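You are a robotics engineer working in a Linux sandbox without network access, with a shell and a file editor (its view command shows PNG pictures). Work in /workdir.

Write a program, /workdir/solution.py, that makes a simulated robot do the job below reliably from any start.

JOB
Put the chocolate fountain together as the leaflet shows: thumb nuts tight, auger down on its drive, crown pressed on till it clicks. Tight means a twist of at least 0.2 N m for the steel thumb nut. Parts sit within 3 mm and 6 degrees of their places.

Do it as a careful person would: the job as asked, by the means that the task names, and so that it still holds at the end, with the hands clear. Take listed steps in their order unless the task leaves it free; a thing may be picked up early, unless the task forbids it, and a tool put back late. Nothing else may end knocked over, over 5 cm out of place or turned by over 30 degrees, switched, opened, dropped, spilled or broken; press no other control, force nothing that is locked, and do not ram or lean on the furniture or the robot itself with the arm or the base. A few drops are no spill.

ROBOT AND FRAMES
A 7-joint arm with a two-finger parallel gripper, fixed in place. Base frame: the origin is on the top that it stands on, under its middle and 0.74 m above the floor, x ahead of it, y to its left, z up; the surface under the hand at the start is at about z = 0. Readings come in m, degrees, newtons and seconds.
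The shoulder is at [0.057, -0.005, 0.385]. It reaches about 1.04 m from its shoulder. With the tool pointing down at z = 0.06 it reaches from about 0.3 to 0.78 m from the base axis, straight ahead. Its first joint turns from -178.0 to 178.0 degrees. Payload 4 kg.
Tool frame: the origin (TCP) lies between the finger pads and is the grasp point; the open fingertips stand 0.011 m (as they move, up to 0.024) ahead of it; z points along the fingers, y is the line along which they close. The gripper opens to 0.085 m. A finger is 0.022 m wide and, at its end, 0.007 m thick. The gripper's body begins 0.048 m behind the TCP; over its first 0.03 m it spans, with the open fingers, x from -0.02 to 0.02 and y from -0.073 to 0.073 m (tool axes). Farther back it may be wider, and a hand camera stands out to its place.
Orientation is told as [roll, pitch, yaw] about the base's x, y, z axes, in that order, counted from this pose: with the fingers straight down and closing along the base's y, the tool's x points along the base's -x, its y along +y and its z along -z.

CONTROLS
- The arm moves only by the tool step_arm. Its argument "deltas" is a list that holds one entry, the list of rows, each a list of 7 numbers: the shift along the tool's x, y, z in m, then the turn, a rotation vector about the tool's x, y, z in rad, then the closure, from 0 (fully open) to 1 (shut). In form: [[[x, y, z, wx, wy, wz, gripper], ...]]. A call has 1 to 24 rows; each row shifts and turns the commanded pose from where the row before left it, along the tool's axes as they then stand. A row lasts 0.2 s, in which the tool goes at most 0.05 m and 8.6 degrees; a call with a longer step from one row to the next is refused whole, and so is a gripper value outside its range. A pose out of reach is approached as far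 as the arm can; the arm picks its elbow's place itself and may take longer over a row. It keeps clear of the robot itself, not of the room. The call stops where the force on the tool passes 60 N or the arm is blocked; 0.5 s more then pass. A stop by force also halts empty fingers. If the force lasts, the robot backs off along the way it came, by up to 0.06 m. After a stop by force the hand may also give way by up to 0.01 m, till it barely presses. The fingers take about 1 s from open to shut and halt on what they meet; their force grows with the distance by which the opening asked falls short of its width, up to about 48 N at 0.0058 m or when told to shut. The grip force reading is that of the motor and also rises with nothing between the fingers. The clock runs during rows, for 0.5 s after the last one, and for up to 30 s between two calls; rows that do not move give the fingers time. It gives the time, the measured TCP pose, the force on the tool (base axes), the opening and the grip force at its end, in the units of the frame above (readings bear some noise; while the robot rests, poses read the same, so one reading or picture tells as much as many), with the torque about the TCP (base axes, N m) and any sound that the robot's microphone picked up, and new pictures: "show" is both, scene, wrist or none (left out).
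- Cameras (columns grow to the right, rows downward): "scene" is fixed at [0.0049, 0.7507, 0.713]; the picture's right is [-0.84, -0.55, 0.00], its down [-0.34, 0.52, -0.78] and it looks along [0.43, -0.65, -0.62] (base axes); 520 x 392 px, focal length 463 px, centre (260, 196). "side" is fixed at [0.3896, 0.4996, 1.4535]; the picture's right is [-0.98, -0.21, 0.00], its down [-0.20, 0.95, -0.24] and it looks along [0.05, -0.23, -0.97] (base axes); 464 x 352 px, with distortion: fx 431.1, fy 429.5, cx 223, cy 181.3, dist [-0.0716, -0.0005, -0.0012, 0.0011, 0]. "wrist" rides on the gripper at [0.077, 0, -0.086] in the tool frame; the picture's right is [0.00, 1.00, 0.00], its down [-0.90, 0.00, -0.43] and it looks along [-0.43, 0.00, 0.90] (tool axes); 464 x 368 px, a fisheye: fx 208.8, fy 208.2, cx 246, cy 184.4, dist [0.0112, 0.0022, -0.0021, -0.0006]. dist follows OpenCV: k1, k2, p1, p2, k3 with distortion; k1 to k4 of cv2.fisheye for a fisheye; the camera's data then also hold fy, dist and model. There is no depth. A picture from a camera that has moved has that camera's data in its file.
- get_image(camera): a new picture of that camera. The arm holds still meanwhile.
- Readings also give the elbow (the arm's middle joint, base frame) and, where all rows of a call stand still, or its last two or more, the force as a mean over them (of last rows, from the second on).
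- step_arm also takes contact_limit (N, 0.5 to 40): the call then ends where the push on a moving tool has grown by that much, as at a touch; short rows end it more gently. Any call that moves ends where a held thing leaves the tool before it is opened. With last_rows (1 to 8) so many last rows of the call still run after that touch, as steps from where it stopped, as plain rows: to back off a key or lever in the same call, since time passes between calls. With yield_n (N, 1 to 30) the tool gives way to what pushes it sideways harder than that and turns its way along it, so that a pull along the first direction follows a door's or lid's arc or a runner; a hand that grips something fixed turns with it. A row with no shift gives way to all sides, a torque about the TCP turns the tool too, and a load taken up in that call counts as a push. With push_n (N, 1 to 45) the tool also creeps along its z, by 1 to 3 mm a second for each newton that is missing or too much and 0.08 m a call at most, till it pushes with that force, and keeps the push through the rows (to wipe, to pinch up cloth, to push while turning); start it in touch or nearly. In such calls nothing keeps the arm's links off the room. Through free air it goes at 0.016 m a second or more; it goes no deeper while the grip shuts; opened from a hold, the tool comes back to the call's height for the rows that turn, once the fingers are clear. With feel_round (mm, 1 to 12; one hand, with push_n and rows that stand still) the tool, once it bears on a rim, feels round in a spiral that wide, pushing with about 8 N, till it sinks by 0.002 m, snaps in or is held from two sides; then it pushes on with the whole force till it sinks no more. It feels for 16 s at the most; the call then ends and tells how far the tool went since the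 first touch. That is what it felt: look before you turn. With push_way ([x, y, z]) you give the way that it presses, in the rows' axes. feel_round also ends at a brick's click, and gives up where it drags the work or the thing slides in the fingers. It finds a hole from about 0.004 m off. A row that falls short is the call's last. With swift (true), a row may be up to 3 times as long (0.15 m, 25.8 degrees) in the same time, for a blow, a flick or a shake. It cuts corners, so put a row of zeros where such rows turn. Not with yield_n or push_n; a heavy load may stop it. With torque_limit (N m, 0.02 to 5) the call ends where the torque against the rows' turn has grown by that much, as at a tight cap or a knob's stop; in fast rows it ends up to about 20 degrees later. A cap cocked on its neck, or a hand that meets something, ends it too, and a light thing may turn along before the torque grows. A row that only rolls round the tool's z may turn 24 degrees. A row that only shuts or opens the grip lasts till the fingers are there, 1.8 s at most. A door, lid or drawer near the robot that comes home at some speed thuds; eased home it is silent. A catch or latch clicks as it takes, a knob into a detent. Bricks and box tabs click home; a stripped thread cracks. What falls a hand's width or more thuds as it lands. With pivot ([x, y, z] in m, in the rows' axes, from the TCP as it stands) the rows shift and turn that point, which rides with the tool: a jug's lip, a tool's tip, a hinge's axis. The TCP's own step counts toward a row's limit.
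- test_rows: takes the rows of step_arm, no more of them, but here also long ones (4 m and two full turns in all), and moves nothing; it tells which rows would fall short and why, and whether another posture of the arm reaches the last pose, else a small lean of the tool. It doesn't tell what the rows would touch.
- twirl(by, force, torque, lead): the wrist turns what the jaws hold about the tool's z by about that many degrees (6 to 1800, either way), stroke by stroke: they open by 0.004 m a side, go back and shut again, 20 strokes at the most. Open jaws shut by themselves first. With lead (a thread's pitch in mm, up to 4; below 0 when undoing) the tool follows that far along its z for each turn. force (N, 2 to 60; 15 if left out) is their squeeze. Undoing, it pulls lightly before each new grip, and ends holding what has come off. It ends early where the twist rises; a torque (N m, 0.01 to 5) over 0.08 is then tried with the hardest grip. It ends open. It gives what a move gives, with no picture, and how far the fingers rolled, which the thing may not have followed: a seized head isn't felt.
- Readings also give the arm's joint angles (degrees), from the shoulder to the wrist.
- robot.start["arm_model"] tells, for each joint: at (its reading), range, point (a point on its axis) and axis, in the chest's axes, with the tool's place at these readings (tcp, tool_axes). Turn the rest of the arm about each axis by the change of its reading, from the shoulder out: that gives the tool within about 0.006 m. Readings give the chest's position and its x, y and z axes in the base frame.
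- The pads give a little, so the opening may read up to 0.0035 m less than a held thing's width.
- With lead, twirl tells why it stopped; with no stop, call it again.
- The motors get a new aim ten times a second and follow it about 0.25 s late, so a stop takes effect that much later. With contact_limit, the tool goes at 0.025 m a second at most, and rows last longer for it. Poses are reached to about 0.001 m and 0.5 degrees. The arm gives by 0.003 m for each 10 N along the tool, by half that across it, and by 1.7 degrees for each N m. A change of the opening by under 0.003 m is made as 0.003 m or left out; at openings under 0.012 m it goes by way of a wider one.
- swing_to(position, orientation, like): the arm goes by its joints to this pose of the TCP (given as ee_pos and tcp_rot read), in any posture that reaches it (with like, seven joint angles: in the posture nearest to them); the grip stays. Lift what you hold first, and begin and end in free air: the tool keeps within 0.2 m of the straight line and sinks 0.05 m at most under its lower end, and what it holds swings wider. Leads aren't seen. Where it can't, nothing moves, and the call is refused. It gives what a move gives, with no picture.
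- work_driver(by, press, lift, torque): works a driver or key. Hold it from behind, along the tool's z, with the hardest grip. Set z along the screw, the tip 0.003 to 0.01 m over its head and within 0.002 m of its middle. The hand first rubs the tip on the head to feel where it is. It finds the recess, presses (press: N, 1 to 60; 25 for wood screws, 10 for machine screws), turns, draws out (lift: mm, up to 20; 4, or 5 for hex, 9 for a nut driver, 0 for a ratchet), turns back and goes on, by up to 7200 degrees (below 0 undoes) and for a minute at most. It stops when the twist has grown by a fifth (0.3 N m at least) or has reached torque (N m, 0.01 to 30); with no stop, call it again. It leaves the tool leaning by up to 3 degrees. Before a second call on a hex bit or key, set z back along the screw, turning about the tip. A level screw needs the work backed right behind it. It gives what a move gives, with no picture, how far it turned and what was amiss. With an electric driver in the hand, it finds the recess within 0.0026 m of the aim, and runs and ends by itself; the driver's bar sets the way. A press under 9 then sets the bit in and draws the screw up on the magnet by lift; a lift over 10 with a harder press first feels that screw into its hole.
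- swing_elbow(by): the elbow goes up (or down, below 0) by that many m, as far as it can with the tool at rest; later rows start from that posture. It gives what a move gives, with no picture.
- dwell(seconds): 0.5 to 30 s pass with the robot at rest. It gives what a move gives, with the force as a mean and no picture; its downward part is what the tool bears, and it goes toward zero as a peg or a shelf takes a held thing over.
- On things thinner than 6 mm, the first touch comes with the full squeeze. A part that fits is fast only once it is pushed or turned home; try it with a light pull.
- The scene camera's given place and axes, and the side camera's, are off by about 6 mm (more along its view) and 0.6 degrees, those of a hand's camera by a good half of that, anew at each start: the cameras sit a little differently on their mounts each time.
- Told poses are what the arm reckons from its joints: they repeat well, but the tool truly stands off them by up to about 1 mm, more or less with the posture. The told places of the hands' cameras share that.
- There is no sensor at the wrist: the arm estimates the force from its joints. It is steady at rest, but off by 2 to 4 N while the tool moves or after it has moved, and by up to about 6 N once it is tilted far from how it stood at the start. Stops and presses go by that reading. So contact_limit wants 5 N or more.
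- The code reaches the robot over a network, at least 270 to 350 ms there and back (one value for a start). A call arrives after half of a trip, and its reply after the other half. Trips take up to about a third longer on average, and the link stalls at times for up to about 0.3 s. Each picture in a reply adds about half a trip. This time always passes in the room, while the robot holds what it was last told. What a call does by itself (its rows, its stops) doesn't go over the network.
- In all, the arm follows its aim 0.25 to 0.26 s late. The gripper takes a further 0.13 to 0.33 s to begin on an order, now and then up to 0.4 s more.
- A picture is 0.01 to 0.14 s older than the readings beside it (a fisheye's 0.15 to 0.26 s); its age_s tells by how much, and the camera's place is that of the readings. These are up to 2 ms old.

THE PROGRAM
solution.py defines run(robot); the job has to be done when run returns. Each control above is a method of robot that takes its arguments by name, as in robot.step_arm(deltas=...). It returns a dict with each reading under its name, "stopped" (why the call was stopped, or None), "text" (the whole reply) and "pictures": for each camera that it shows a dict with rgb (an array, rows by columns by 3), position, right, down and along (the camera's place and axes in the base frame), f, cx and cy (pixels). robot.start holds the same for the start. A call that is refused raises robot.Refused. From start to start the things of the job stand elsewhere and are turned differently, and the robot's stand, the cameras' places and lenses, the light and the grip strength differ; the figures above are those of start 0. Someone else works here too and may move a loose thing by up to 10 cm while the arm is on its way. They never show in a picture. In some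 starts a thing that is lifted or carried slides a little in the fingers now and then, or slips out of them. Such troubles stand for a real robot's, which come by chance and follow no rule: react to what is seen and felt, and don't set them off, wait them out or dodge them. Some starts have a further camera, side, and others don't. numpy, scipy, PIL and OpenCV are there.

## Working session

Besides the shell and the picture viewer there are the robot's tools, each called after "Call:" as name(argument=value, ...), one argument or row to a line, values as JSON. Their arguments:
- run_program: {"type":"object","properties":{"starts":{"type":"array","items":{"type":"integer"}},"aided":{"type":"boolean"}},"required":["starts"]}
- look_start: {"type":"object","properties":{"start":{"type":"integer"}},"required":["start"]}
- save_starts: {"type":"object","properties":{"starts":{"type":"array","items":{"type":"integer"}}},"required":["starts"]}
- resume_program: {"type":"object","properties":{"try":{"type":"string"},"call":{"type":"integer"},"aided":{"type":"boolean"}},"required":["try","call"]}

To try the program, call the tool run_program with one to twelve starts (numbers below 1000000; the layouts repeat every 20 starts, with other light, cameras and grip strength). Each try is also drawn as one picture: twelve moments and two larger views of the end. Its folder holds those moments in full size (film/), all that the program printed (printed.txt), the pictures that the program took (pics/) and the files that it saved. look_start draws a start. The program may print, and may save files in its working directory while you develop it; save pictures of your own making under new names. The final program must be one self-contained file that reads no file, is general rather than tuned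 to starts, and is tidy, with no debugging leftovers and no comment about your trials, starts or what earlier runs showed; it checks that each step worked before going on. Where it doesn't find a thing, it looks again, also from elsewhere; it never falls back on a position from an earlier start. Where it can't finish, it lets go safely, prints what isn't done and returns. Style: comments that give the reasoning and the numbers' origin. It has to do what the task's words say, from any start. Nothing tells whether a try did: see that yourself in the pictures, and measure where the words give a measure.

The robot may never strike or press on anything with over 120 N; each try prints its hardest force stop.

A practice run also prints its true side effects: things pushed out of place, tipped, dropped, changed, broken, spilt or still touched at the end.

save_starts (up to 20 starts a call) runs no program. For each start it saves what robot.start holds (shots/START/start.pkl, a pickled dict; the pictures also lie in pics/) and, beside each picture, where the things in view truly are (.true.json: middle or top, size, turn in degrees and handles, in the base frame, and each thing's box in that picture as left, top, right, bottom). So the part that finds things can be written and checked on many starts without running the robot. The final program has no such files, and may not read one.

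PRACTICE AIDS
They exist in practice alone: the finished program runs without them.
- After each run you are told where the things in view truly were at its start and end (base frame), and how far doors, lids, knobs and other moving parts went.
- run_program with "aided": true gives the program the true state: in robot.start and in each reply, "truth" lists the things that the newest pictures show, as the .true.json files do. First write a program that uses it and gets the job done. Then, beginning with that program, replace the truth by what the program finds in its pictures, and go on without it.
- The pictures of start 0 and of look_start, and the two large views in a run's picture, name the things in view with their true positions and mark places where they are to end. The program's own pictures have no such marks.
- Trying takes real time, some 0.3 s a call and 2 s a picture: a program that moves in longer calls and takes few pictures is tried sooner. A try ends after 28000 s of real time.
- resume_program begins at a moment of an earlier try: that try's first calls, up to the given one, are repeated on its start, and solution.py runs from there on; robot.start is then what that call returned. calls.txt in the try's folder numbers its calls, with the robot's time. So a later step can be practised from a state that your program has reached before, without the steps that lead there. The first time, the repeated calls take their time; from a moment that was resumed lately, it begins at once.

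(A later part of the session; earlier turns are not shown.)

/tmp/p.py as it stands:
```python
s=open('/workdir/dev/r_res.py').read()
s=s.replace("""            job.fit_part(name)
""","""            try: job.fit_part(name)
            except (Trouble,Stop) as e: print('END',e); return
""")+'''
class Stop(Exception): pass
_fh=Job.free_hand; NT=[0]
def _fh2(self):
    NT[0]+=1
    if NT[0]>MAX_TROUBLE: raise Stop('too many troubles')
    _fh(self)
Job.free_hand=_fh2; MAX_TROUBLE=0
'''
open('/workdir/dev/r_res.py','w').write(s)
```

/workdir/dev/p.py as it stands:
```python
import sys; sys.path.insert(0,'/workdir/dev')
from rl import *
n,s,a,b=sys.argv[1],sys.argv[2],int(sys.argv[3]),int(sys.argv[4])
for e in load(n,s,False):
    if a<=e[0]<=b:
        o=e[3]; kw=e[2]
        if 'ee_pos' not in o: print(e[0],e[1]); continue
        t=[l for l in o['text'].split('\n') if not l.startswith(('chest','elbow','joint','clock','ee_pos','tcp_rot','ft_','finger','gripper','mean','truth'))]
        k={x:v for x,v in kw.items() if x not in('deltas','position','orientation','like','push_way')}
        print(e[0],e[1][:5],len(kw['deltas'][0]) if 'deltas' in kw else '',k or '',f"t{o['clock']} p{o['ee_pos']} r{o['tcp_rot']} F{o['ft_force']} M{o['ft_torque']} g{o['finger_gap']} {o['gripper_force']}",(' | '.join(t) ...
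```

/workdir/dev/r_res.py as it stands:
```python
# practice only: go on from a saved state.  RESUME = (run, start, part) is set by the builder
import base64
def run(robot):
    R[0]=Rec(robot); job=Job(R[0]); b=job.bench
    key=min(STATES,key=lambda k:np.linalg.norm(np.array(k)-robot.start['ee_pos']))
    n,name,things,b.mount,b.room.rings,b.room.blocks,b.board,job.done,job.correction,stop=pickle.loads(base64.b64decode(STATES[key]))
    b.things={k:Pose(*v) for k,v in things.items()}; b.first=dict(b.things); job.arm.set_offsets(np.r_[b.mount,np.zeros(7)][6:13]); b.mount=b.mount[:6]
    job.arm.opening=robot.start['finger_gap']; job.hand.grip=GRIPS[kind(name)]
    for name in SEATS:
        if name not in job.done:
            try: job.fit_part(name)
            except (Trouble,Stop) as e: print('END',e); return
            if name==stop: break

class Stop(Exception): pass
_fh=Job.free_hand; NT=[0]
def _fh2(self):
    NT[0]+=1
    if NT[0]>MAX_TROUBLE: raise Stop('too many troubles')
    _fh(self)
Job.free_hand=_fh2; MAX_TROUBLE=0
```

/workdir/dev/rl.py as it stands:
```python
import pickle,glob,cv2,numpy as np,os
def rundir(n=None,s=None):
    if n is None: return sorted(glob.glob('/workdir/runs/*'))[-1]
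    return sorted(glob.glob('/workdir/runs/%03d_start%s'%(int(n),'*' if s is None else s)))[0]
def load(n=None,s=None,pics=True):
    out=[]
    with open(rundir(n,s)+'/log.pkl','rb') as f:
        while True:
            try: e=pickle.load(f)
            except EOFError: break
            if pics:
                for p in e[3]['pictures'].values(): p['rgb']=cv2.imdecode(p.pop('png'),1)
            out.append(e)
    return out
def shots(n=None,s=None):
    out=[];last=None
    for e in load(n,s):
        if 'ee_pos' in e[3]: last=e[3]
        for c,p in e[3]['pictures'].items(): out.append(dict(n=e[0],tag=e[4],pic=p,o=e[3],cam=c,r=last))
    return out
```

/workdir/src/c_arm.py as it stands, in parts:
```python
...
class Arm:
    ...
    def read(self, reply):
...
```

Call:
run_program(
  starts=[200,221,222,224,227,228,230,231,233,235,238,239],
  aided=true,
)

```text
start 200: the program ran to its end; ended at 1885 s after 602 calls; force stops 0; side effects: cf auger on the floor; picture: runs/034_start200/film.png
truly, at the start (base frame, m): chocolate fountain base middle [0.485, -0.026, 0.047], turned 127.0 degrees; shaft seal middle [0.368, 0.204, 0.024], turned 108.0 degrees; fountain column middle [0.168, 0.185, 0.105], turned 108.0 degrees; fountain auger middle [0.129, 0.304, 0.104], turned 108.0 degrees; large fountain tier middle [0.731, -0.268, 0.025], turned 133.0 degrees; spacer sleeve middle [0.282, 0.178, 0.032], turned 108.0 degrees; middle fountain tier middle [0.727, -0.112, 0.025], turned 133.0 degrees; spacer sleeve middle [0.254, 0.261, 0.032], turned 108.0 degrees; small fountain tier middle [0.856, -0.172, 0.025], turned 133.0 degrees; fountain crown middle [0.226, 0.345, 0.034], turned 108.0 degrees; steel thumb nut middle [0.342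, 0.28, 0.028], turned 108.0 degrees; steel thumb nut middle [0.317, 0.356, 0.028], turned 108.0 degrees; fountain parts board middle [0.244, 0.258, 0.01], turned 108.0 degrees
truly, at the end (base frame, m): chocolate fountain base middle [0.485, -0.025, 0.047], turned 126.0 degrees; shaft seal middle [0.486, -0.025, 0.064], turned 72.0 degrees; fountain column middle [0.485, -0.025, 0.157], turned 126.0 degrees; fountain auger middle [-0.423, 0.572, -0.725], turned -152.0 degrees; large fountain tier middle [0.731, -0.268, 0.025], turned 133.0 degrees; spacer sleeve middle [0.282, 0.178, 0.032], turned 108.0 degrees; middle fountain tier middle [0.727, -0.112, 0.025], turned 133.0 degrees; spacer sleeve middle [0.254, 0.261, 0.032], turned 108.0 degrees; small fountain tier middle [0.856, -0.172, 0.025], turned 133.0 degrees; fountain crown middle [0.228, 0.35, 0.034], turned 110.0 degrees; steel thumb nut middle [0.516, -0.067, 0.083], turned -136.0 degrees; steel thumb nut middle [0.454, 0.016, 0.083], turned 164.0 degrees; fountain parts board middle [0.244, 0.258, 0.01], turned 108.0 degrees
seal: dropped on purpose
nut 1: it has slid in the fingers
nut 1: it has fallen over, turning it up
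nut 2: the part slipped out of the fingers
nut 2: it has fallen over, turning it up
nut 2: it has fallen over, turning it up
auger: dropped on purpose
auger: no grip for it is within reach
auger: no grip for it is within reach
auger: no grip for it is within reach
auger: no grip for it is within reach
END too many troubles

start 221: the program ran to its end; ended at 1903 s after 547 calls; force stops 0; side effects: none; picture: runs/034_start221/film.png
truly, at the start (base frame, m): chocolate fountain base middle [0.46, 0.149, 0.047], turned 49.0 degrees; shaft seal middle [0.301, 0.262, 0.024], turned 121.0 degrees; fountain column middle [0.258, 0.295, 0.042], turned 117.0 degrees; fountain auger middle [0.048, 0.308, 0.104], turned 120.0 degrees; large fountain tier middle [0.628, -0.177, 0.025], turned 136.0 degrees; spacer sleeve middle [0.23, 0.222, 0.032], turned 126.0 degrees; middle fountain tier middle [0.614, -0.022, 0.025], turned 136.0 degrees; spacer sleeve middle [0.184, 0.32, 0.032], turned 122.0 degrees; small fountain tier middle [0.747, -0.074, 0.025], turned 136.0 degrees; fountain crown middle [0.133, 0.368, 0.034], turned 121.0 degrees; steel thumb nut middle [0.281, 0.354, 0.028], turned -5.0 degrees; steel thumb nut middle [0.219, 0.399, 0.028], turned 121.0 degrees; fountain tray middle [0.637, -0.093, 0.006], turned 136.0 degrees; fountain leaflet middle [0.347, -0.276, 0.133], turned 130.0 degrees
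truly, at the end (base frame, m): chocolate fountain base middle [0.46, 0.149, 0.047], turned 49.0 degrees; shaft seal middle [0.461, 0.149, 0.064], turned 106.0 degrees; fountain column middle [0.46, 0.148, 0.157], turned 49.0 degrees; fountain auger middle [0.048, 0.308, 0.104], turned 120.0 degrees; large fountain tier middle [0.628, -0.177, 0.025], turned 136.0 degrees; spacer sleeve middle [0.23, 0.222, 0.032], turned 126.0 degrees; middle fountain tier middle [0.614, -0.022, 0.025], turned 136.0 degrees; spacer sleeve middle [0.184, 0.32, 0.032], turned 122.0 degrees; small fountain tier middle [0.747, -0.074, 0.025], turned 136.0 degrees; fountain crown middle [0.133, 0.368, 0.034], turned 121.0 degrees; steel thumb nut middle [0.281, 0.354, 0.028], turned -5.0 degrees; steel thumb nut middle [0.391, 0.208, 0.01], turned -111.0 degrees; fountain parts board middle [0.17, 0.288, 0.01], turned 121.0 degrees; fountain tray middle [0.637, -0.093, 0.006], turned 136.0 degrees; fountain leaflet middle [0.347, -0.276, 0.133], turned 130.0 degrees
nut 1: dropped on purpose
nut 1: not as it was, looking again
nut 1: not as it was, looking again
nut 1: the arm finds no way there
nut 1: the arm finds no way there
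nut 1: not as it was, looking again
nut 1: the arm finds no way there
nut 1: the arm finds no way there
END too many troubles

start 222: the program ran to its end; ended at 2401 s after 782 calls; force stops 0; side effects: cf crown on the floor; picture: runs/034_start222/film.png
truly, at the start (base frame, m): chocolate fountain base middle [0.379, 0.115, 0.047], turned 46.0 degrees; shaft seal middle [0.289, 0.346, 0.024], turned 131.0 degrees; fountain column middle [0.112, 0.253, 0.105], turned 131.0 degrees; fountain auger middle [0.03, 0.348, 0.104], turned 131.0 degrees; large fountain tier middle [0.658, -0.189, 0.025], turned 142.0 degrees; spacer sleeve middle [0.22, 0.289, 0.032], turned 131.0 degrees; middle fountain tier middle [0.628, -0.036, 0.025], turned 142.0 degrees; spacer sleeve middle [0.162, 0.356, 0.032], turned 131.0 degrees; small fountain tier middle [0.766, -0.074, 0.025], turned 142.0 degrees; fountain crown middle [0.105, 0.423, 0.034], turned 131.0 degrees; steel thumb nut middle [0.237, 0.407, 0.028], turned 131.0 degrees; steel thumb nut middle [0.185, 0.468, 0.028], turned 131.0 degrees; fountain parts board middle [0.155, 0.349, 0.01], turned 131.0 degrees
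truly, at the end (base frame, m): chocolate fountain base middle [0.379, 0.114, 0.047], turned 46.0 degrees; shaft seal middle [0.379, 0.115, 0.064], turned 86.0 degrees; fountain column middle [0.378, 0.114, 0.157], turned 47.0 degrees; fountain auger middle [0.379, 0.114, 0.168], turned 40.0 degrees; large fountain tier middle [0.379, 0.114, 0.121], turned 143.0 degrees; spacer sleeve middle [0.379, 0.114, 0.197], turned 116.0 degrees; middle fountain tier middle [0.379, 0.115, 0.164], turned 156.0 degrees; spacer sleeve middle [0.379, 0.115, 0.154], turned 101.0 degrees; small fountain tier middle [0.379, 0.114, 0.207], turned 112.0 degrees; fountain crown middle [0.313, 1.582, -0.726], turned 35.0 degrees; steel thumb nut middle [0.343, 0.077, 0.083], turned 23.0 degrees; steel thumb nut middle [0.415, 0.152, 0.083], turned 12.0 degrees; fountain leaflet middle [0.419, -0.282, 0.133], turned 138.0 degrees; fountain tray middle [0.659, -0.104, 0.006], turned 142.0 degrees
nut 1: dropped on purpose
large: dropped on purpose
small: dropped on purpose
crown: dropped on purpose
crown: the crown is not to be found
crown: not as it was, looking again
crown: not as it was, looking again
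crown: the crown is not to be found
crown: not as it was, looking again
crown: the arm finds no way there
crown: the arm finds no way there
END too many troubles

start 224: the program ran to its end; ended at 1696 s after 627 calls; force stops 0; side effects: none; picture: runs/034_start224/film.png
truly, at the start (base frame, m): chocolate fountain base middle [0.544, 0.123, 0.047], turned 99.0 degrees; shaft seal middle [0.377, 0.353, 0.024], turned 146.0 degrees; fountain column middle [0.231, 0.216, 0.105], turned 146.0 degrees; fountain auger middle [0.127, 0.285, 0.104], turned 146.0 degrees; large fountain tier middle [0.745, -0.219, 0.025], turned 131.0 degrees; spacer sleeve middle [0.325, 0.279, 0.032], turned 146.0 degrees; middle fountain tier middle [0.743, -0.063, 0.025], turned 131.0 degrees; spacer sleeve middle [0.252, 0.328, 0.032], turned 146.0 degrees; small fountain tier middle [0.872, -0.125, 0.025], turned 131.0 degrees; fountain crown middle [0.179, 0.377, 0.034], turned 146.0 degrees; steel thumb nut middle [0.31, 0.397, 0.028], turned 146.0 degrees; steel thumb nut middle [0.244, 0.442, 0.028], turned 146.0 degrees; fountain leaflet middle [0.399, -0.215, 0.133], turned 123.0 degrees; fountain tray middle [0.761, -0.135, 0.006], turned 131.0 degrees
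truly, at the end (base frame, m): chocolate fountain base middle [0.544, 0.123, 0.047], turned 99.0 degrees; shaft seal middle [0.545, 0.123, 0.064], turned 116.0 degrees; fountain column middle [0.545, 0.123, 0.157], turned 99.0 degrees; fountain auger middle [0.544, 0.123, 0.168], turned 92.0 degrees; large fountain tier middle [0.545, 0.123, 0.121], turned 165.0 degrees; spacer sleeve middle [0.544, 0.124, 0.154], turned 131.0 degrees; middle fountain tier middle [0.545, 0.123, 0.164], turned 131.0 degrees; spacer sleeve middle [0.544, 0.123, 0.197], turned 86.0 degrees; small fountain tier middle [0.544, 0.123, 0.207], turned 116.0 degrees; fountain crown middle [0.545, 0.123, 0.246], turned 57.0 degrees; steel thumb nut middle [0.536, 0.174, 0.083], turned -77.0 degrees; steel thumb nut middle [0.552, 0.072, 0.083], turned 28.0 degrees; fountain leaflet middle [0.399, -0.215, 0.133], turned 123.0 degrees
seal: it does not go home
seal: it does not go home
nut 1: dropped on purpose
nut 1: it has fallen over, turning it up
nut 1: it has fallen over, turning it up
auger: the part slipped out of the fingers
The fountain is put together.

start 227: the program ran to its end; ended at 1731 s after 499 calls; force stops 1, the hardest at 94 N; side effects: cf auger on the floor; picture: runs/034_start227/film.png
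truly, at the start (base frame, m): chocolate fountain base middle [0.572, 0.135, 0.047], turned -39.0 degrees; shaft seal middle [0.42, 0.313, 0.024], turned 135.0 degrees; fountain column middle [0.249, 0.208, 0.105], turned 135.0 degrees; fountain auger middle [0.162, 0.297, 0.104], turned 135.0 degrees; large fountain tier middle [0.689, -0.205, 0.025], turned 134.0 degrees; spacer sleeve middle [0.354, 0.251, 0.032], turned 135.0 degrees; middle fountain tier middle [0.679, -0.049, 0.025], turned 134.0 degrees; spacer sleeve middle [0.293, 0.314, 0.032], turned 135.0 degrees; small fountain tier middle [0.811, -0.105, 0.025], turned 134.0 degrees; fountain crown middle [0.231, 0.377, 0.034], turned 135.0 degrees; steel thumb nut middle [0.364, 0.37, 0.028], turned 135.0 degrees; steel thumb nut middle [0.308, 0.427, 0.028], turned 135.0 degrees; fountain leaflet middle [0.372, -0.271, 0.133], turned 143.0 degrees; fountain tray middle [0.7, -0.121, 0.006], turned 134.0 degrees
truly, at the end (base frame, m): chocolate fountain base middle [0.572, 0.135, 0.047], turned -39.0 degrees; shaft seal middle [0.573, 0.135, 0.064], turned 112.0 degrees; fountain column middle [0.573, 0.135, 0.157], turned 141.0 degrees; fountain auger middle [0.752, 0.959, -0.725], turned -18.0 degrees; large fountain tier middle [0.689, -0.205, 0.025], turned 134.0 degrees; spacer sleeve middle [0.354, 0.251, 0.032], turned 135.0 degrees; middle fountain tier middle [0.679, -0.049, 0.025], turned 134.0 degrees; spacer sleeve middle [0.293, 0.315, 0.032], turned 135.0 degrees; small fountain tier middle [0.811, -0.105, 0.025], turned 134.0 degrees; fountain crown middle [0.231, 0.377, 0.034], turned 135.0 degrees; steel thumb nut middle [0.532, 0.168, 0.083], turned -115.0 degrees; steel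 thumb nut middle [0.612, 0.102, 0.083], turned 8.0 degrees; fountain parts board middle [0.285, 0.307, 0.01], turned 135.0 degrees
auger: dropped on purpose
auger: the auger is not to be found
auger: the auger is not to be found
auger: no grip for it is within reach
auger: no grip for it is within reach
END too many troubles

start 228: the program ran to its end; ended at 1432 s after 435 calls; force stops 0; side effects: none; picture: runs/034_start228/film.png
truly, at the start (base frame, m): chocolate fountain base middle [0.462, 0.135, 0.047], turned 113.0 degrees; shaft seal middle [0.342, 0.325, 0.024], turned 127.0 degrees; fountain column middle [0.158, 0.244, 0.105], turned 127.0 degrees; fountain auger middle [0.084, 0.344, 0.104], turned 127.0 degrees; large fountain tier middle [0.642, -0.215, 0.025], turned 128.0 degrees; spacer sleeve middle [0.268, 0.273, 0.032], turned 127.0 degrees; middle fountain tier middle [0.649, -0.059, 0.025], turned 128.0 degrees; spacer sleeve middle [0.216, 0.343, 0.032], turned 127.0 degrees; small fountain tier middle [0.774, -0.129, 0.025], turned 128.0 degrees; fountain crown middle [0.163, 0.414, 0.034], turned 127.0 degrees; steel thumb nut middle [0.294, 0.389, 0.028], turned 127.0 degrees; steel thumb nut middle [0.246, 0.453, 0.028], turned 127.0 degrees; fountain parts board middle [0.208, 0.337, 0.01], turned 127.0 degrees
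truly, at the end (base frame, m): chocolate fountain base middle [0.462, 0.135, 0.047], turned 113.0 degrees; shaft seal middle [0.462, 0.135, 0.064], turned 97.0 degrees; fountain column middle [0.462, 0.135, 0.157], turned 114.0 degrees; fountain auger middle [0.318, 0.293, 0.034], turned 56.0 degrees; large fountain tier middle [0.642, -0.215, 0.025], turned 128.0 degrees; spacer sleeve middle [0.225, 0.197, 0.032], turned 104.0 degrees; middle fountain tier middle [0.649, -0.059, 0.025], turned 128.0 degrees; spacer sleeve middle [0.228, 0.345, 0.042], turned -101.0 degrees; small fountain tier middle [0.774, -0.129, 0.025], turned 128.0 degrees; fountain crown middle [0.163, 0.414, 0.034], turned 127.0 degrees; steel thumb nut middle [0.441, 0.182, 0.083], turned -74.0 degrees; steel thumb nut middle [0.482, 0.087, 0.083], turned -32.0 degrees; fountain parts board middle [0.208, 0.337, 0.01], turned 127.0 degrees
auger: dropped on purpose
auger: no grip for it is within reach
auger: no grip for it is within reach
auger: no grip for it is within reach
auger: no grip for it is within reach
END too many troubles

start 230: the program ran to its end; ended at 1032 s after 227 calls; force stops 0; side effects: none; picture: runs/034_start230/film.png
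truly, at the start (base frame, m): chocolate fountain base middle [0.418, -0.123, 0.047], turned -3.0 degrees; shaft seal middle [0.423, 0.112, 0.024], turned 88.0 degrees; fountain column middle [0.229, 0.162, 0.105], turned 88.0 degrees; fountain auger middle [0.233, 0.287, 0.104], turned 88.0 degrees; large fountain tier middle [0.351, -0.449, 0.025], turned 92.0 degrees; spacer sleeve middle [0.333, 0.116, 0.032], turned 88.0 degrees; middle fountain tier middle [0.449, -0.327, 0.025], turned 92.0 degrees; spacer sleeve middle [0.336, 0.204, 0.032], turned 88.0 degrees; small fountain tier middle [0.508, -0.457, 0.025], turned 92.0 degrees; fountain crown middle [0.338, 0.292, 0.034], turned 88.0 degrees; steel thumb nut middle [0.425, 0.192, 0.028], turned 88.0 degrees; steel thumb nut middle [0.428, 0.272, 0.028], turned 88.0 degrees
truly, at the end (base frame, m): chocolate fountain base middle [0.418, -0.123, 0.047], turned -3.0 degrees; shaft seal middle [0.419, -0.123, 0.064], turned 41.0 degrees; fountain column middle [0.327, 0.106, 0.128], turned 57.0 degrees; fountain auger middle [0.233, 0.287, 0.104], turned 88.0 degrees; large fountain tier middle [0.351, -0.449, 0.025], turned 92.0 degrees; spacer sleeve middle [0.333, 0.116, 0.032], turned 88.0 degrees; middle fountain tier middle [0.449, -0.327, 0.025], turned 92.0 degrees; spacer sleeve middle [0.336, 0.204, 0.032], turned 88.0 degrees; small fountain tier middle [0.508, -0.457, 0.025], turned 92.0 degrees; fountain crown middle [0.338, 0.292, 0.034], turned 88.0 degrees; steel thumb nut middle [0.425, 0.192, 0.028], turned 88.0 degrees; steel thumb nut middle [0.428, 0.272, 0.028], turned 88.0 degrees; fountain leaflet middle [0.128, -0.443, 0.133], turned 93.0 degrees; fountain tray middle [0.416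, -0.395, 0.006], turned 92.0 degrees
seal: dropped on purpose
column: dropped on purpose
column: no grip for it is within reach
column: no grip for it is within reach
column: no grip for it is within reach
column: no grip for it is within reach
END too many troubles

start 231: the program ran to its end; ended at 1332 s after 546 calls; force stops 0; side effects: none; picture: runs/034_start231/film.png
truly, at the start (base frame, m): chocolate fountain base middle [0.43, 0.344, 0.047], turned 9.0 degrees; shaft seal middle [0.23, 0.434, 0.024], turned 177.0 degrees; fountain column middle [0.174, 0.241, 0.105], turned 177.0 degrees; fountain auger middle [0.05, 0.248, 0.104], turned 177.0 degrees; large fountain tier middle [0.784, 0.307, 0.025], turned -178.0 degrees; spacer sleeve middle [0.223, 0.344, 0.032], turned 177.0 degrees; middle fountain tier middle [0.662, 0.404, 0.025], turned -178.0 degrees; spacer sleeve middle [0.135, 0.349, 0.032], turned 177.0 degrees; small fountain tier middle [0.792, 0.464, 0.025], turned -178.0 degrees; fountain crown middle [0.047, 0.353, 0.034], turned 177.0 degrees; steel thumb nut middle [0.15, 0.438, 0.028], turned 177.0 degrees; steel thumb nut middle [0.07, 0.442, 0.028], turned 177.0 degrees; fountain parts board middle [0.135, 0.339, 0.01], turned 177.0 degrees
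truly, at the end (base frame, m): chocolate fountain base middle [0.43, 0.344, 0.047], turned 9.0 degrees; shaft seal middle [0.43, 0.345, 0.064], turned 134.0 degrees; fountain column middle [0.43, 0.345, 0.157], turned -171.0 degrees; fountain auger middle [0.43, 0.344, 0.168], turned 106.0 degrees; large fountain tier middle [0.43, 0.345, 0.121], turned -134.0 degrees; spacer sleeve middle [0.43, 0.344, 0.153], turned 132.0 degrees; middle fountain tier middle [0.43, 0.345, 0.164], turned -149.0 degrees; spacer sleeve middle [0.43, 0.345, 0.196], turned 102.0 degrees; small fountain tier middle [0.43, 0.345, 0.207], turned 151.0 degrees; fountain crown middle [0.43, 0.345, 0.246], turned 117.0 degrees; steel thumb nut middle [0.379, 0.336, 0.083], turned 130.0 degrees; steel thumb nut middle [0.481, 0.353, 0.083], turned 81.0 degrees; fountain parts board middle [0.135, 0.339, 0.01], turned 177.0 degrees
seal: dropped on purpose
nut 2: dropped on purpose
middle: dropped on purpose
small: dropped on purpose
The fountain is put together.

start 233: the program ran to its end; ended at 1349 s after 555 calls; force stops 0; side effects: none; picture: runs/034_start233/film.png
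truly, at the start (base frame, m): chocolate fountain base middle [0.405, 0.106, 0.047], turned 143.0 degrees; shaft seal middle [0.301, 0.359, 0.024], turned 149.0 degrees; fountain column middle [0.163, 0.214, 0.105], turned 149.0 degrees; fountain auger middle [0.056, 0.277, 0.104], turned 149.0 degrees; large fountain tier middle [0.689, -0.223, 0.025], turned 140.0 degrees; spacer sleeve middle [0.254, 0.282, 0.032], turned 149.0 degrees; middle fountain tier middle [0.663, -0.069, 0.025], turned 140.0 degrees; spacer sleeve middle [0.178, 0.327, 0.032], turned 149.0 degrees; small fountain tier middle [0.8, -0.11, 0.025], turned 140.0 degrees; fountain crown middle [0.102, 0.372, 0.034], turned 149.0 degrees; steel thumb nut middle [0.232, 0.4, 0.028], turned 149.0 degrees; steel thumb nut middle [0.164, 0.44, 0.028], turned 149.0 degrees; fountain leaflet middle [0.388, -0.245, 0.133], turned 138.0 degrees; fountain tray middle [0.692, -0.138, 0.006], turned 140.0 degrees
truly, at the end (base frame, m): chocolate fountain base middle [0.404, 0.107, 0.047], turned 142.0 degrees; shaft seal middle [0.405, 0.107, 0.064], turned 104.0 degrees; fountain column middle [0.405, 0.107, 0.157], turned 142.0 degrees; fountain auger middle [0.404, 0.107, 0.168], turned -40.0 degrees; large fountain tier middle [0.405, 0.107, 0.121], turned 142.0 degrees; spacer sleeve middle [0.405, 0.107, 0.153], turned 118.0 degrees; middle fountain tier middle [0.405, 0.107, 0.164], turned 141.0 degrees; spacer sleeve middle [0.405, 0.107, 0.197], turned -165.0 degrees; small fountain tier middle [0.405, 0.107, 0.207], turned 130.0 degrees; fountain crown middle [0.405, 0.107, 0.246], turned -135.0 degrees; steel thumb nut middle [0.363, 0.139, 0.083], turned -74.0 degrees; steel thumb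 nut middle [0.445, 0.075, 0.083], turned 55.0 degrees; fountain leaflet middle [0.388, -0.245, 0.133], turned 138.0 degrees
column: dropped on purpose
large: dropped on purpose
large: it has fallen over, turning it up
The fountain is put together.

start 235: the program ran to its end; ended at 1742 s after 327 calls; force stops 0; side effects: none; picture: runs/034_start235/film.png
truly, at the start (base frame, m): chocolate fountain base middle [0.44, 0.082, 0.047], turned 162.0 degrees; shaft seal middle [0.328, 0.269, 0.024], turned 131.0 degrees; fountain column middle [0.152, 0.174, 0.105], turned 131.0 degrees; fountain auger middle [0.07, 0.268, 0.104], turned 131.0 degrees; large fountain tier middle [0.669, -0.199, 0.025], turned 134.0 degrees; spacer sleeve middle [0.259, 0.211, 0.032], turned 131.0 degrees; middle fountain tier middle [0.661, -0.043, 0.025], turned 134.0 degrees; spacer sleeve middle [0.201, 0.277, 0.032], turned 131.0 degrees; small fountain tier middle [0.792, -0.101, 0.025], turned 134.0 degrees; fountain crown middle [0.143, 0.343, 0.034], turned 131.0 degrees; steel thumb nut middle [0.275, 0.329, 0.028], turned 131.0 degrees; steel thumb nut middle [0.223, 0.389, 0.028], turned 131.0 degrees; fountain parts board middle [0.194, 0.27, 0.01], turned 131.0 degrees; fountain tray middle [0.681, -0.115, 0.006], turned 134.0 degrees
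truly, at the end (base frame, m): chocolate fountain base middle [0.44, 0.082, 0.047], turned 162.0 degrees; shaft seal middle [0.441, 0.082, 0.064], turned 57.0 degrees; fountain column middle [0.163, 0.263, 0.061], turned -23.0 degrees; fountain auger middle [0.069, 0.268, 0.104], turned 131.0 degrees; large fountain tier middle [0.669, -0.199, 0.025], turned 134.0 degrees; spacer sleeve middle [0.176, 0.239, 0.032], turned -179.0 degrees; middle fountain tier middle [0.661, -0.043, 0.025], turned 134.0 degrees; spacer sleeve middle [0.201, 0.288, 0.032], turned 130.0 degrees; small fountain tier middle [0.792, -0.101, 0.025], turned 134.0 degrees; fountain crown middle [0.143, 0.343, 0.034], turned 131.0 degrees; steel thumb nut middle [0.275, 0.329, 0.028], turned 131.0 degrees; steel thumb nut middle [0.222, 0.389, 0.028], turned 131.0 degrees; fountain parts board middle [0.194, 0.27, 0.01], turned 131.0 degrees
column: dropped on purpose
column: no grip for it is within reach
column: not as it was, looking again
column: no grip for it is within reach
column: no grip for it is within reach
column: not as it was, looking again
column: no grip for it is within reach
END too many troubles

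start 238: the program ran to its end; ended at 1210 s after 411 calls; force stops 0; side effects: none; picture: runs/034_start238/film.png
truly, at the start (base frame, m): chocolate fountain base middle [0.475, 0.133, 0.047], turned 56.0 degrees; shaft seal middle [0.365, 0.317, 0.024], turned 130.0 degrees; fountain column middle [0.186, 0.227, 0.105], turned 130.0 degrees; fountain auger middle [0.106, 0.323, 0.104], turned 130.0 degrees; large fountain tier middle [0.692, -0.163, 0.025], turned 131.0 degrees; spacer sleeve middle [0.294, 0.261, 0.032], turned 130.0 degrees; middle fountain tier middle [0.691, -0.007, 0.025], turned 131.0 degrees; spacer sleeve middle [0.238, 0.329, 0.032], turned 130.0 degrees; small fountain tier middle [0.819, -0.07, 0.025], turned 131.0 degrees; fountain crown middle [0.182, 0.397, 0.034], turned 130.0 degrees; steel thumb nut middle [0.314, 0.379, 0.028], turned 130.0 degrees; steel thumb nut middle [0.262, 0.44, 0.028], turned 130.0 degrees; fountain parts board middle [0.23, 0.322, 0.01], turned 130.0 degrees
truly, at the end (base frame, m): chocolate fountain base middle [0.475, 0.133, 0.047], turned 56.0 degrees; shaft seal middle [0.475, 0.133, 0.064], turned 85.0 degrees; fountain column middle [0.475, 0.132, 0.157], turned 55.0 degrees; fountain auger middle [0.106, 0.323, 0.104], turned 130.0 degrees; large fountain tier middle [0.692, -0.163, 0.025], turned 131.0 degrees; spacer sleeve middle [0.294, 0.261, 0.032], turned 130.0 degrees; middle fountain tier middle [0.691, -0.007, 0.025], turned 131.0 degrees; spacer sleeve middle [0.238, 0.329, 0.032], turned 130.0 degrees; small fountain tier middle [0.819, -0.07, 0.025], turned 131.0 degrees; fountain crown middle [0.182, 0.397, 0.034], turned 130.0 degrees; steel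 thumb nut middle [0.493, 0.204, 0.071], turned -50.0 degrees; steel thumb nut middle [0.504, 0.176, 0.083], turned 165.0 degrees; fountain parts board middle [0.23, 0.322, 0.01], turned 130.0 degrees; fountain tray middle [0.708, -0.079, 0.006], turned 131.0 degrees
nut 2: dropped on purpose
nut 2: the arm finds no way there
nut 2: the arm finds no way there
nut 2: the arm finds no way there
nut 2: the arm finds no way there
END too many troubles

start 239: the program ran to its end; ended at 1840 s after 684 calls; force stops 0; side effects: none; picture: runs/034_start239/film.png
truly, at the start (base frame, m): chocolate fountain base middle [0.402, -0.229, 0.047], turned -69.0 degrees; shaft seal middle [0.401, 0.007, 0.024], turned 87.0 degrees; fountain column middle [0.208, 0.062, 0.105], turned 87.0 degrees; fountain auger middle [0.214, 0.187, 0.104], turned 87.0 degrees; large fountain tier middle [0.294, -0.608, 0.025], turned 88.0 degrees; spacer sleeve middle [0.311, 0.014, 0.032], turned 87.0 degrees; middle fountain tier middle [0.399, -0.493, 0.025], turned 88.0 degrees; spacer sleeve middle [0.315, 0.101, 0.032], turned 87.0 degrees; small fountain tier middle [0.45, -0.626, 0.025], turned 88.0 degrees; fountain crown middle [0.32, 0.189, 0.034], turned 87.0 degrees; steel thumb nut middle [0.405, 0.087, 0.028], turned 87.0 degrees; steel thumb nut middle [0.409, 0.167, 0.028], turned 87.0 degrees; fountain parts board middle [0.305, 0.102, 0.01], turned 87.0 degrees
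truly, at the end (base frame, m): chocolate fountain base middle [0.402, -0.229, 0.047], turned -69.0 degrees; shaft seal middle [0.402, -0.229, 0.064], turned 66.0 degrees; fountain column middle [0.402, -0.229, 0.157], turned 111.0 degrees; fountain auger middle [0.401, -0.229, 0.168], turned 16.0 degrees; large fountain tier middle [0.402, -0.229, 0.121], turned 97.0 degrees; spacer sleeve middle [0.401, -0.229, 0.154], turned 72.0 degrees; middle fountain tier middle [0.401, -0.229, 0.164], turned 92.0 degrees; spacer sleeve middle [0.402, -0.228, 0.197], turned -107.0 degrees; small fountain tier middle [0.402, -0.229, 0.208], turned 55.0 degrees; fountain crown middle [0.402, -0.229, 0.246], turned 138.0 degrees; steel thumb nut middle [0.42, -0.278, 0.083], turned 6.0 degrees; steel thumb nut middle [0.383, -0.181, 0.083], turned -139.0 degrees; fountain parts board middle [0.305, 0.102, 0.01], turned 87.0 degrees
column: dropped on purpose
nut 1: dropped on purpose
nut 1: it has fallen over, turning it up
nut 1: it has fallen over, turning it up
nut 1: the part slipped out of the fingers
auger: dropped on purpose
sleeve 2: the part slipped out of the fingers
small: dropped on purpose
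small: the part slipped out of the fingers
crown: dropped on purpose
The fountain is put together.
```

```bash
cd /workdir
sed -n '1,/== column/p' runs/034_start224/dbg.txt | grep -v " find " | cut -c1-160; grep -n -i "stop" runs/034_start227/calls.txt | head; grep -h SABOTAGE runs/034_*/dbg.txt | wc -l
```

```text
29 base views [-0.4 0.2] 0.60 0.57
29 base moved [0.2 9.2] turn -80.5 at [544.6 123.4] -80.5
29 == seal 88.8
33 there seal [0.5 0.1 0.0] 0.73
36 there seal [-0.1 0.1 0.0] 0.66
43 hold seal [0.3 -0.7 0.3] 0.8 tilt 1.9 s 0.55/0.57
43 base [-0.0 -0.2] 0.59
45 hold seal [-0.0 -0.7 -0.0] 0.7 tilt 2.0 s 0.53/0.57
47 enter seal [0.0 0.0] stop 74.2 [0.3 0.4 1.7]
48 down seal stop 5.3 [1.2 0.7 -1.2]
55 press 14 5.2 [-4.1 -0.1 14.0] 0.0163 False
56 press 20 0.9 [-6.2 -0.8 19.7] 0.0163 False
57 press 26 0.8 [-8.8 -1.3 27.5] 0.0168 False
58 press 32 0.9 [-7.3 -0.2 30.0] 0.0168 False
59 press 38 0.9 [-9.5 -0.3 38.0] 0.0168 False
60 press 45 0.8 [-12.0 -0.8 45.7] 0.0168 False
62 TROUBLE it does not go home
70 base views [-0.3 0.1] 0.57 0.54
70 base moved [-0.0 0.0] turn -0.1 at [544.6 123.4] -80.6
75 seen seal [0.8 -0.2 0.2] 0.49
80 press 14 0.8 [-4.4 -1.6 14.6] 0.0161 False
81 press 20 0.7 [-6.3 -1.8 20.5] 0.0163 False
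82 press 26 0.7 [-7.8 -0.9 26.5] 0.0163 False
83 press 32 0.7 [-9.7 -1.2 32.4] 0.0163 False
84 press 38 0.7 [-11.5 -1.5 38.3] 0.0168 False
85 press 45 0.7 [-14.9 -2.7 45.0] 0.0144 False
87 TROUBLE it does not go home
95 base views [-0.6 -0.1] 0.56 0.55
95 base moved [0.2 -0.0] turn -0.0 at [544.8 123.3] -80.7
99 seen seal [0.2 -0.3 1.0] 0.47
104 press 14 0.9 [-5.7 -0.1 14.6] 0.0161 False
105 press 20 0.8 [-7.6 -0.6 20.6] 0.0161 False
106 press 26 0.8 [-9.0 -0.8 24.7] 0.0163 False
107 press 32 0.7 [-10.8 -1.1 30.8] 0.0168 False
108 press 38 0.6 [-12.4 -0.4 36.6] 0.0168 False
113 base [0.0 0.1] 0.58
113 seen seal [0.5 0.0 -0.2] 0.50
113 == column 288.6
25
```

```bash
cd /workdir && python3 - <<'E'
import sys; sys.path.insert(0,'dev')
from rl import *
import glob
for d in sorted(glob.glob('runs/034_*')):
    s=int(d.split('start')[1])
    for e in load(34,s,False):
        o=e[3]
        if o.get('stopped') and 'asked' not in o['stopped']: print(s,e[0],e[1],e[4],o['stopped'][:150],o['ee_pos'],o['ft_force'])
E
sed -n '/== auger/,$p' runs/034_start227/dbg.txt | grep -v " find " | cut -c1-200 | head -50
```

```text
200 279 step_arm nut 2 stopped in row 11: the held thing left the tool; the commanded pose is now the measured one [0.3214, 0.3544, 0.0971] [-0.7, 0.0, -0.4]
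224 472 step_arm auger stopped in row 11: the held thing left the tool; the commanded pose is now the measured one [0.5473, 0.1225, 0.3883] [-1.9, -0.4, 3.9]
227 350 step_arm auger stopped in row 2: the force on the tool passed its limit at 94 N (the readings are from after the stop); the commanded pose is now the measured one [0.1485, -0.0785, 0.2066] [0.8, -0.4, 0.5]
239 192 step_arm nut 1 stopped in row 10: the held thing left the tool; the commanded pose is now the measured one [0.4131, 0.066, 0.0904] [-1.1, 2.5, -1.1]
239 527 step_arm sleeve 2 stopped in row 12: the held thing left the tool; the commanded pose is now the measured one [0.3131, 0.1109, 0.0994] [1.4, -2.7, -1.1]
239 592 step_arm small stopped in row 11: the held thing left the tool; the commanded pose is now the measured one [0.471, -0.4713, 0.0994] [1.3, 0.4, -0.1]
270 == auger 728.4
277 base views [-0.2 0.5] 0.39 0.46
277 base moved [-0.4 -0.1] turn 0.0 at [572.0 135.0] -39.0
282 there auger [0.0 -0.8 0.0] 0.41
285 there auger [-1.1 -0.2 0.0] 0.39
289 SABOTAGE auger carry 0.33 [313.2 332.9 235.9] tilt 0
290 TROUBLE dropped on purpose
298 far auger [('[392.9 200.1 14.0]', 90, 0.23), ('[206.0 439.0 13.8]', 89, 0.22), ('[219.2 453.2 13.9]', 89, 0.21)]
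306 close auger False spot [392.9 200.1 14.0]  truth [752.0 959.0 -725.0] tilt 90 z [-0.746, -0.705] err [-359.1 -758.9 739.0] cpu 19
312 close auger False spot [206.0 439.0 13.8]  truth [752.0 959.0 -725.0] tilt 90 z [-0.746, -0.705] err [-546.0 -520.0 738.8] cpu 12
318 close auger False spot [219.2 453.2 13.9]  truth [752.0 959.0 -725.0] tilt 90 z [-0.746, -0.705] err [-532.8 -505.8 738.9] cpu 13
326 close auger False spot [417.7 224.9 13.9]  truth [752.0 959.0 -725.0] tilt 90 z [-0.746, -0.705] err [-334.3 -734.1 738.9] cpu 17
330 far auger [('[108.1 619.2 100.0]', 0, 0.37), ('[114.6 607.2 100.0]', 0, 0.37), ('[111.1 67.0 13.7]', 89, 0.26)]
336 close auger False spot [108.1 619.2 100.0]  truth [752.0 959.0 -725.0] tilt 90 z [-0.746, -0.705] err [-643.9 -339.8 825.0] cpu 21
347 close auger False spot [111.1 67.0 13.7]  truth [752.0 959.0 -725.0] tilt 90 z [-0.746, -0.705] err [-640.9 -892.0 738.7] cpu 14
350 close auger False spot [117.7 32.1 13.7]  truth [752.0 959.0 -725.0] tilt 90 z [-0.746, -0.705] err [-634.3 -926.9 738.7] cpu 0
350 close auger False spot [111.1 140.8 13.8]  truth [752.0 959.0 -725.0] tilt 90 z [-0.746, -0.705] err [-640.9 -818.2 738.8] cpu 1
350 TROUBLE the auger is not to be found
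361 base views [-0.3 0.5] 0.41 0.45
361 base moved [0.3 0.2] turn 0.0 at [572.3 135.2] -39.0
369 far auger [('[378.6 188.4 13.9]', 89, 0.24), ('[379.3 193.7 13.9]', 89, 0.24), ('[396.5 210.1 13.9]', 89, 0.23)]
375 close auger False spot [378.6 188.4 13.9]  truth [752.0 959.0 -725.0] tilt 90 z [-0.746, -0.705] err [-373.4 -770.6 738.9] cpu 12
383 close auger False spot [396.5 210.1 13.9]  truth [752.0 959.0 -725.0] tilt 90 z [-0.746, -0.705] err [-355.5 -748.9 738.9] cpu 11
391 close auger False spot [400.9 136.1 13.7]  truth [752.0 959.0 -725.0] tilt 90 z [-0.746, -0.705] err [-351.1 -822.9 738.7] cpu 13
396 close auger False spot [324.9 156.6 33.7]  truth [752.0 959.0 -725.0] tilt 90 z [-0.746, -0.705] err [-427.1 -802.4 758.7] cpu 15
400 far auger [('[110.8 -32.3 13.9]', 90, 0.29), ('[110.1 38.6 13.9]', 90, 0.28), ('[109.7 22.2 13.9]', 90, 0.27)]
406 close auger False spot [110.8 -32.3 13.9]  truth [752.0 959.0 -725.0] tilt 90 z [-0.746, -0.705] err [-641.2 -991.3 738.9] cpu 15
415 close auger False spot [110.1 38.6 13.9]  truth [752.0 959.0 -725.0] tilt 90 z [-0.746, -0.705] err [-641.9 -920.4 738.9] cpu 14
423 close auger False spot [109.7 22.2 13.9]  truth [752.0 959.0 -725.0] tilt 90 z [-0.746, -0.705] err [-642.3 -936.8 738.9] cpu 15
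430 close auger False spot [109.6 68.1 13.9]  truth [752.0 959.0 -725.0] tilt 90 z [-0.746, -0.705] err [-642.4 -890.9 738.9] cpu 14
430 TROUBLE the auger is not to be found
438 base views [-0.1 0.5] 0.50 0.47
438 base moved [-0.0 -0.3] turn 0.0 at [572.3 134.9] -39.0
445 far auger [('[363.1 173.7 13.9]', 90, 0.27), ('[366.5 177.2 13.9]', 90, 0.27), ('[402.8 212.5 13.8]', 90, 0.26)]
449 close auger False spot [363.1 173.7 13.9]  truth [752.0 959.0 -725.0] tilt 90 z [-0.746, -0.705] err [-388.9 -785.3 738.9] cpu 15
457 close auger False spot [402.8 212.5 13.8]  truth [752.0 959.0 -725.0] tilt 90 z [-0.746, -0.705] err [-349.2 -746.5 738.8] cpu 14
465 close auger False spot [324.1 157.1 33.7]  truth [752.0 959.0 -725.0] tilt 90 z [-0.746, -0.705] err [-427.9 -801.9 758.7] cpu 14
471 close auger True spot [321.5 225.6 33.7] tilt 40 s 0.30 truth [752.0 959.0 -725.0] tilt 90 z [-0.746, -0.705] err [-440.0 -715.0 807.0] cpu 13
475 far auger [('[109.7 -4.2 13.9]', 90, 0.32), ('[108.9 27.4 14.0]', 90, 0.28), ('[111.4 -21.8 13.7]', 89, 0.28)]
480 close auger True spot [109.7 -4.2 13.9] tilt 90 s 0.28 truth [752.0 959.0 -725.0] tilt 90 z [-0.746, -0.705] err [-644.0 -978.3 739.3] cpu 14
480 found auger [108.0 -19.3 14.3] tilt 90 0.38
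480 TROUBLE no grip for it is within reach
488 base views [-0.4 -0.2] 0.51 0.49
488 base moved [0.1 0.1] turn 0.0 at [572.4 134.9] -39.0
493 far auger [('[239.8 122.7 13.8]', 89, 0.3), ('[119.1 105.3 13.8]', 89, 0.25), ('[119.2 67.5 14.0]', 90, 0.24)]
498 close auger True spot [239.8 122.7 13.8] tilt 90 s 0.27 truth [752.0 959.0 -725.0] tilt 90 z [-0.746, -0.705] err [-546.8 -798.5 738.8] cpu 14
498 found auger [205.2 160.5 13.8] tilt 90 0.37
498 TROUBLE no grip for it is within reach
```

```bash
cd /workdir && python3 dev/p.py 034 227 344 356 200; python3 - <<'E'
import re,glob
out=[]
for f in sorted(glob.glob('/workdir/runs/03[124]_*/dbg.txt')+glob.glob('/workdir/runs/029_*/dbg.txt')):
    t=open(f).read(); a=t.split('== column')[0]
    out.append(f.split('start')[1][:3]+':'+','.join('%s=%s'%m for m in re.findall(r'press (\d+) (\S+)',a)[:6]))
print('  '.join(out))
import sys; sys.path.insert(0,'/workdir/dev')
from rl import *
for e in load(34,227,False):
    if 346<=e[0]<=351 and 'ee_pos' in e[3]: print(e[0],e[3]['joint angles'],e[3]['elbow'],e[2] if e[1]!='step_arm' else e[2]['deltas'][0][:3])
E
```

```text
344 step_ 1  t1052.7 p[0.1907, -0.0658, 0.2505] r[-0.1, -29.7, 121.1] F[0.4, 0.5, -0.6] M[-0.05, 0.24, -0.05] g0.0284 0.1 
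345 swing   t1059.4 p[0.163, 0.2754, 0.3049] r[0.0, -29.9, -104.0] F[0.4, -0.4, -1.4] M[-0.05, 0.27, 0.25] g0.0284 0.0 
346 step_ 1  t1060.4 p[0.1633, 0.275, 0.2742] r[0.0, -30.1, -103.9] F[-0.4, -1.9, -0.5] M[0.19, 0.18, 0.03] g0.0284 0.1 
347 get_image
348 step_ 1  t1075.2 p[0.1634, 0.2749, 0.3049] r[0.0, -29.9, -104.0] F[0.0, -0.9, -1.1] M[0.21, 0.21, 0.14] g0.0284 0.1 
349 swing   t1081.9 p[0.147, -0.0752, 0.2411] r[-0.1, -29.7, 105.5] F[0.5, -0.6, -0.9] M[0.12, 0.2, 0.02] g0.0284 0.0 
350 step_ 2  t1083.2 p[0.1485, -0.0785, 0.2066] r[-0.1, -19.5, 105.4] F[0.8, -0.4, 0.5] M[0.11, 0.14, 0.1] g0.0284 0.0 stops so far: 1, the hardest at 94 N | stopped in row 2: the force on the tool passed its limit at 94 N (the readings are from after the stop); the commanded pose is now the measured one
351 step_ 1  t1086.0 p[0.1486, -0.0781, 0.2065] r[-0.2, -21.0, 105.5] F[0.3, -0.1, 2.3] M[-0.29, 0.06, 0.03] g0.0403 0.0 stops so far: 1, the hardest at 94 N
352 step_ 5  t1087.8 p[0.152, -0.0899, 0.264] r[-0.3, -21.5, 105.5] F[-0.1, -0.7, -0.9] M[0.23, 0.03, -0.06] g0.0403 0.2 stops so far: 1, the hardest at 94 N
353 step_ 1  t1089.1 p[0.1513, -0.0903, 0.2946] r[-0.2, -21.4, 105.4] F[0.0, 0.4, -0.3] M[0.11, -0.16, 0.19] g0.0403 0.2 stops so far: 1, the hardest at 94 N
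354 swing   t1093.1 p[0.4143, -0.1191, 0.3166] r[21.9, 1.2, 98.4] F[-0.5, -0.6, -0.6] M[0.03, -0.04, 0.15] g0.0403 0.1 stops so far: 1, the hardest at 94 N
355 swing   t1097.1 p[0.5817, 0.2198, 0.2864] r[0.0, 29.3, 83.5] F[0.8, -1.9, -1.7] M[0.08, 0.24, 0.01] g0.0403 0.1 stops so far: 1, the hardest at 94 N
356 step_ 1  t1098.1 p[0.5817, 0.2199, 0.2563] r[0.0, 29.3, 83.4] F[-0.3, -1.9, -1.2] M[0.27, -0.08, 0.25] g0.0403 0.0 stops so far: 1, the hardest at 94 N
101:14=1.2,20=0.2  103:14=1.7,20=-0.2  105:14=0.1  109:14=2.2,20=0.2  114:14=5.0,20=0.1  115:14=0.3  116:14=0.0  117:14=-0.3  118:14=3.0,20=0.0  119:14=0.1  122:14=11.2,20=-0.1  135:14=4.5,20=0.2  120:14=0.0  121:14=3.7,20=-0.2  124:14=0.2  126:14=2.2,20=0.3  127:14=0.6  128:14=2.5,20=-0.3  130:14=0.2  131:14=-0.1  132:14=0.1  133:14=0.0  137:14=0.3  138:14=3.0,20=0.1  200:14=1.3,20=-0.1  221:14=2.5,20=-0.1  222:14=-0.0  224:14=5.2,20=0.9,26=0.8,32=0.9,38=0.9,45=0.8  227:14=0.5  228:14=3.0,20=0.4  230:14=6.4,20=1.2,26=0.7  231:14=4.0,20=0.1  233:14=13.5,20=6.4,26=-0.2  235:14=0.4  238:14=-0.0  239:14=5.5,20=-0.1
346 [70.3, 30.2, -1.8, 100.9, 3.0, 79.0, 2.6] [0.1361, 0.1967, 0.7491] [[0.015, 0.0, 0.026, 0.0, 0.0, 0.0, 0.6706]]
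348 [70.1, 27.4, -2.1, 98.7, 2.9, 83.8, 2.7] [0.131, 0.1799, 0.758] [[-0.015, 0.0, -0.026, 0.0, 0.0, 0.0, 0.6706]]
349 [-58.0, 15.6, 3.3, 137.3, -9.0, 56.4, -6.3] [0.1161, -0.0991, 0.7901] {'position': [0.1469152164759009, -0.07542780052958586, 0.2404084297057676], 'orientation': [0.015929503568815305, -30.012221307094624, 105.27161111366206], 'like': [-59.76662911809445, 16.100582088936576, 1.0039015131653315, 137.1170276734615, -8.647853020324936, 56.361578409038, -7.233022845023105]}
350 [-54.7, 14.1, 3.2, 145.6, -10.0, 39.6, -7.9] [0.115, -0.087, 0.793] [[0.015, 0.0, 0.026, 0.0, 0.0, 0.0, 0.6706], [0.015, -0.0, 0.026, 0.0, 0.0, 0.0, 0.6706]]
351 [-55.3, 15.3, 3.3, 144.7, -10.3, 40.7, -6.9] [0.1191, -0.0941, 0.791] [[0.0, 0.0, 0.0, 0.0, 0.0, 0.0, 0.5247]]
```

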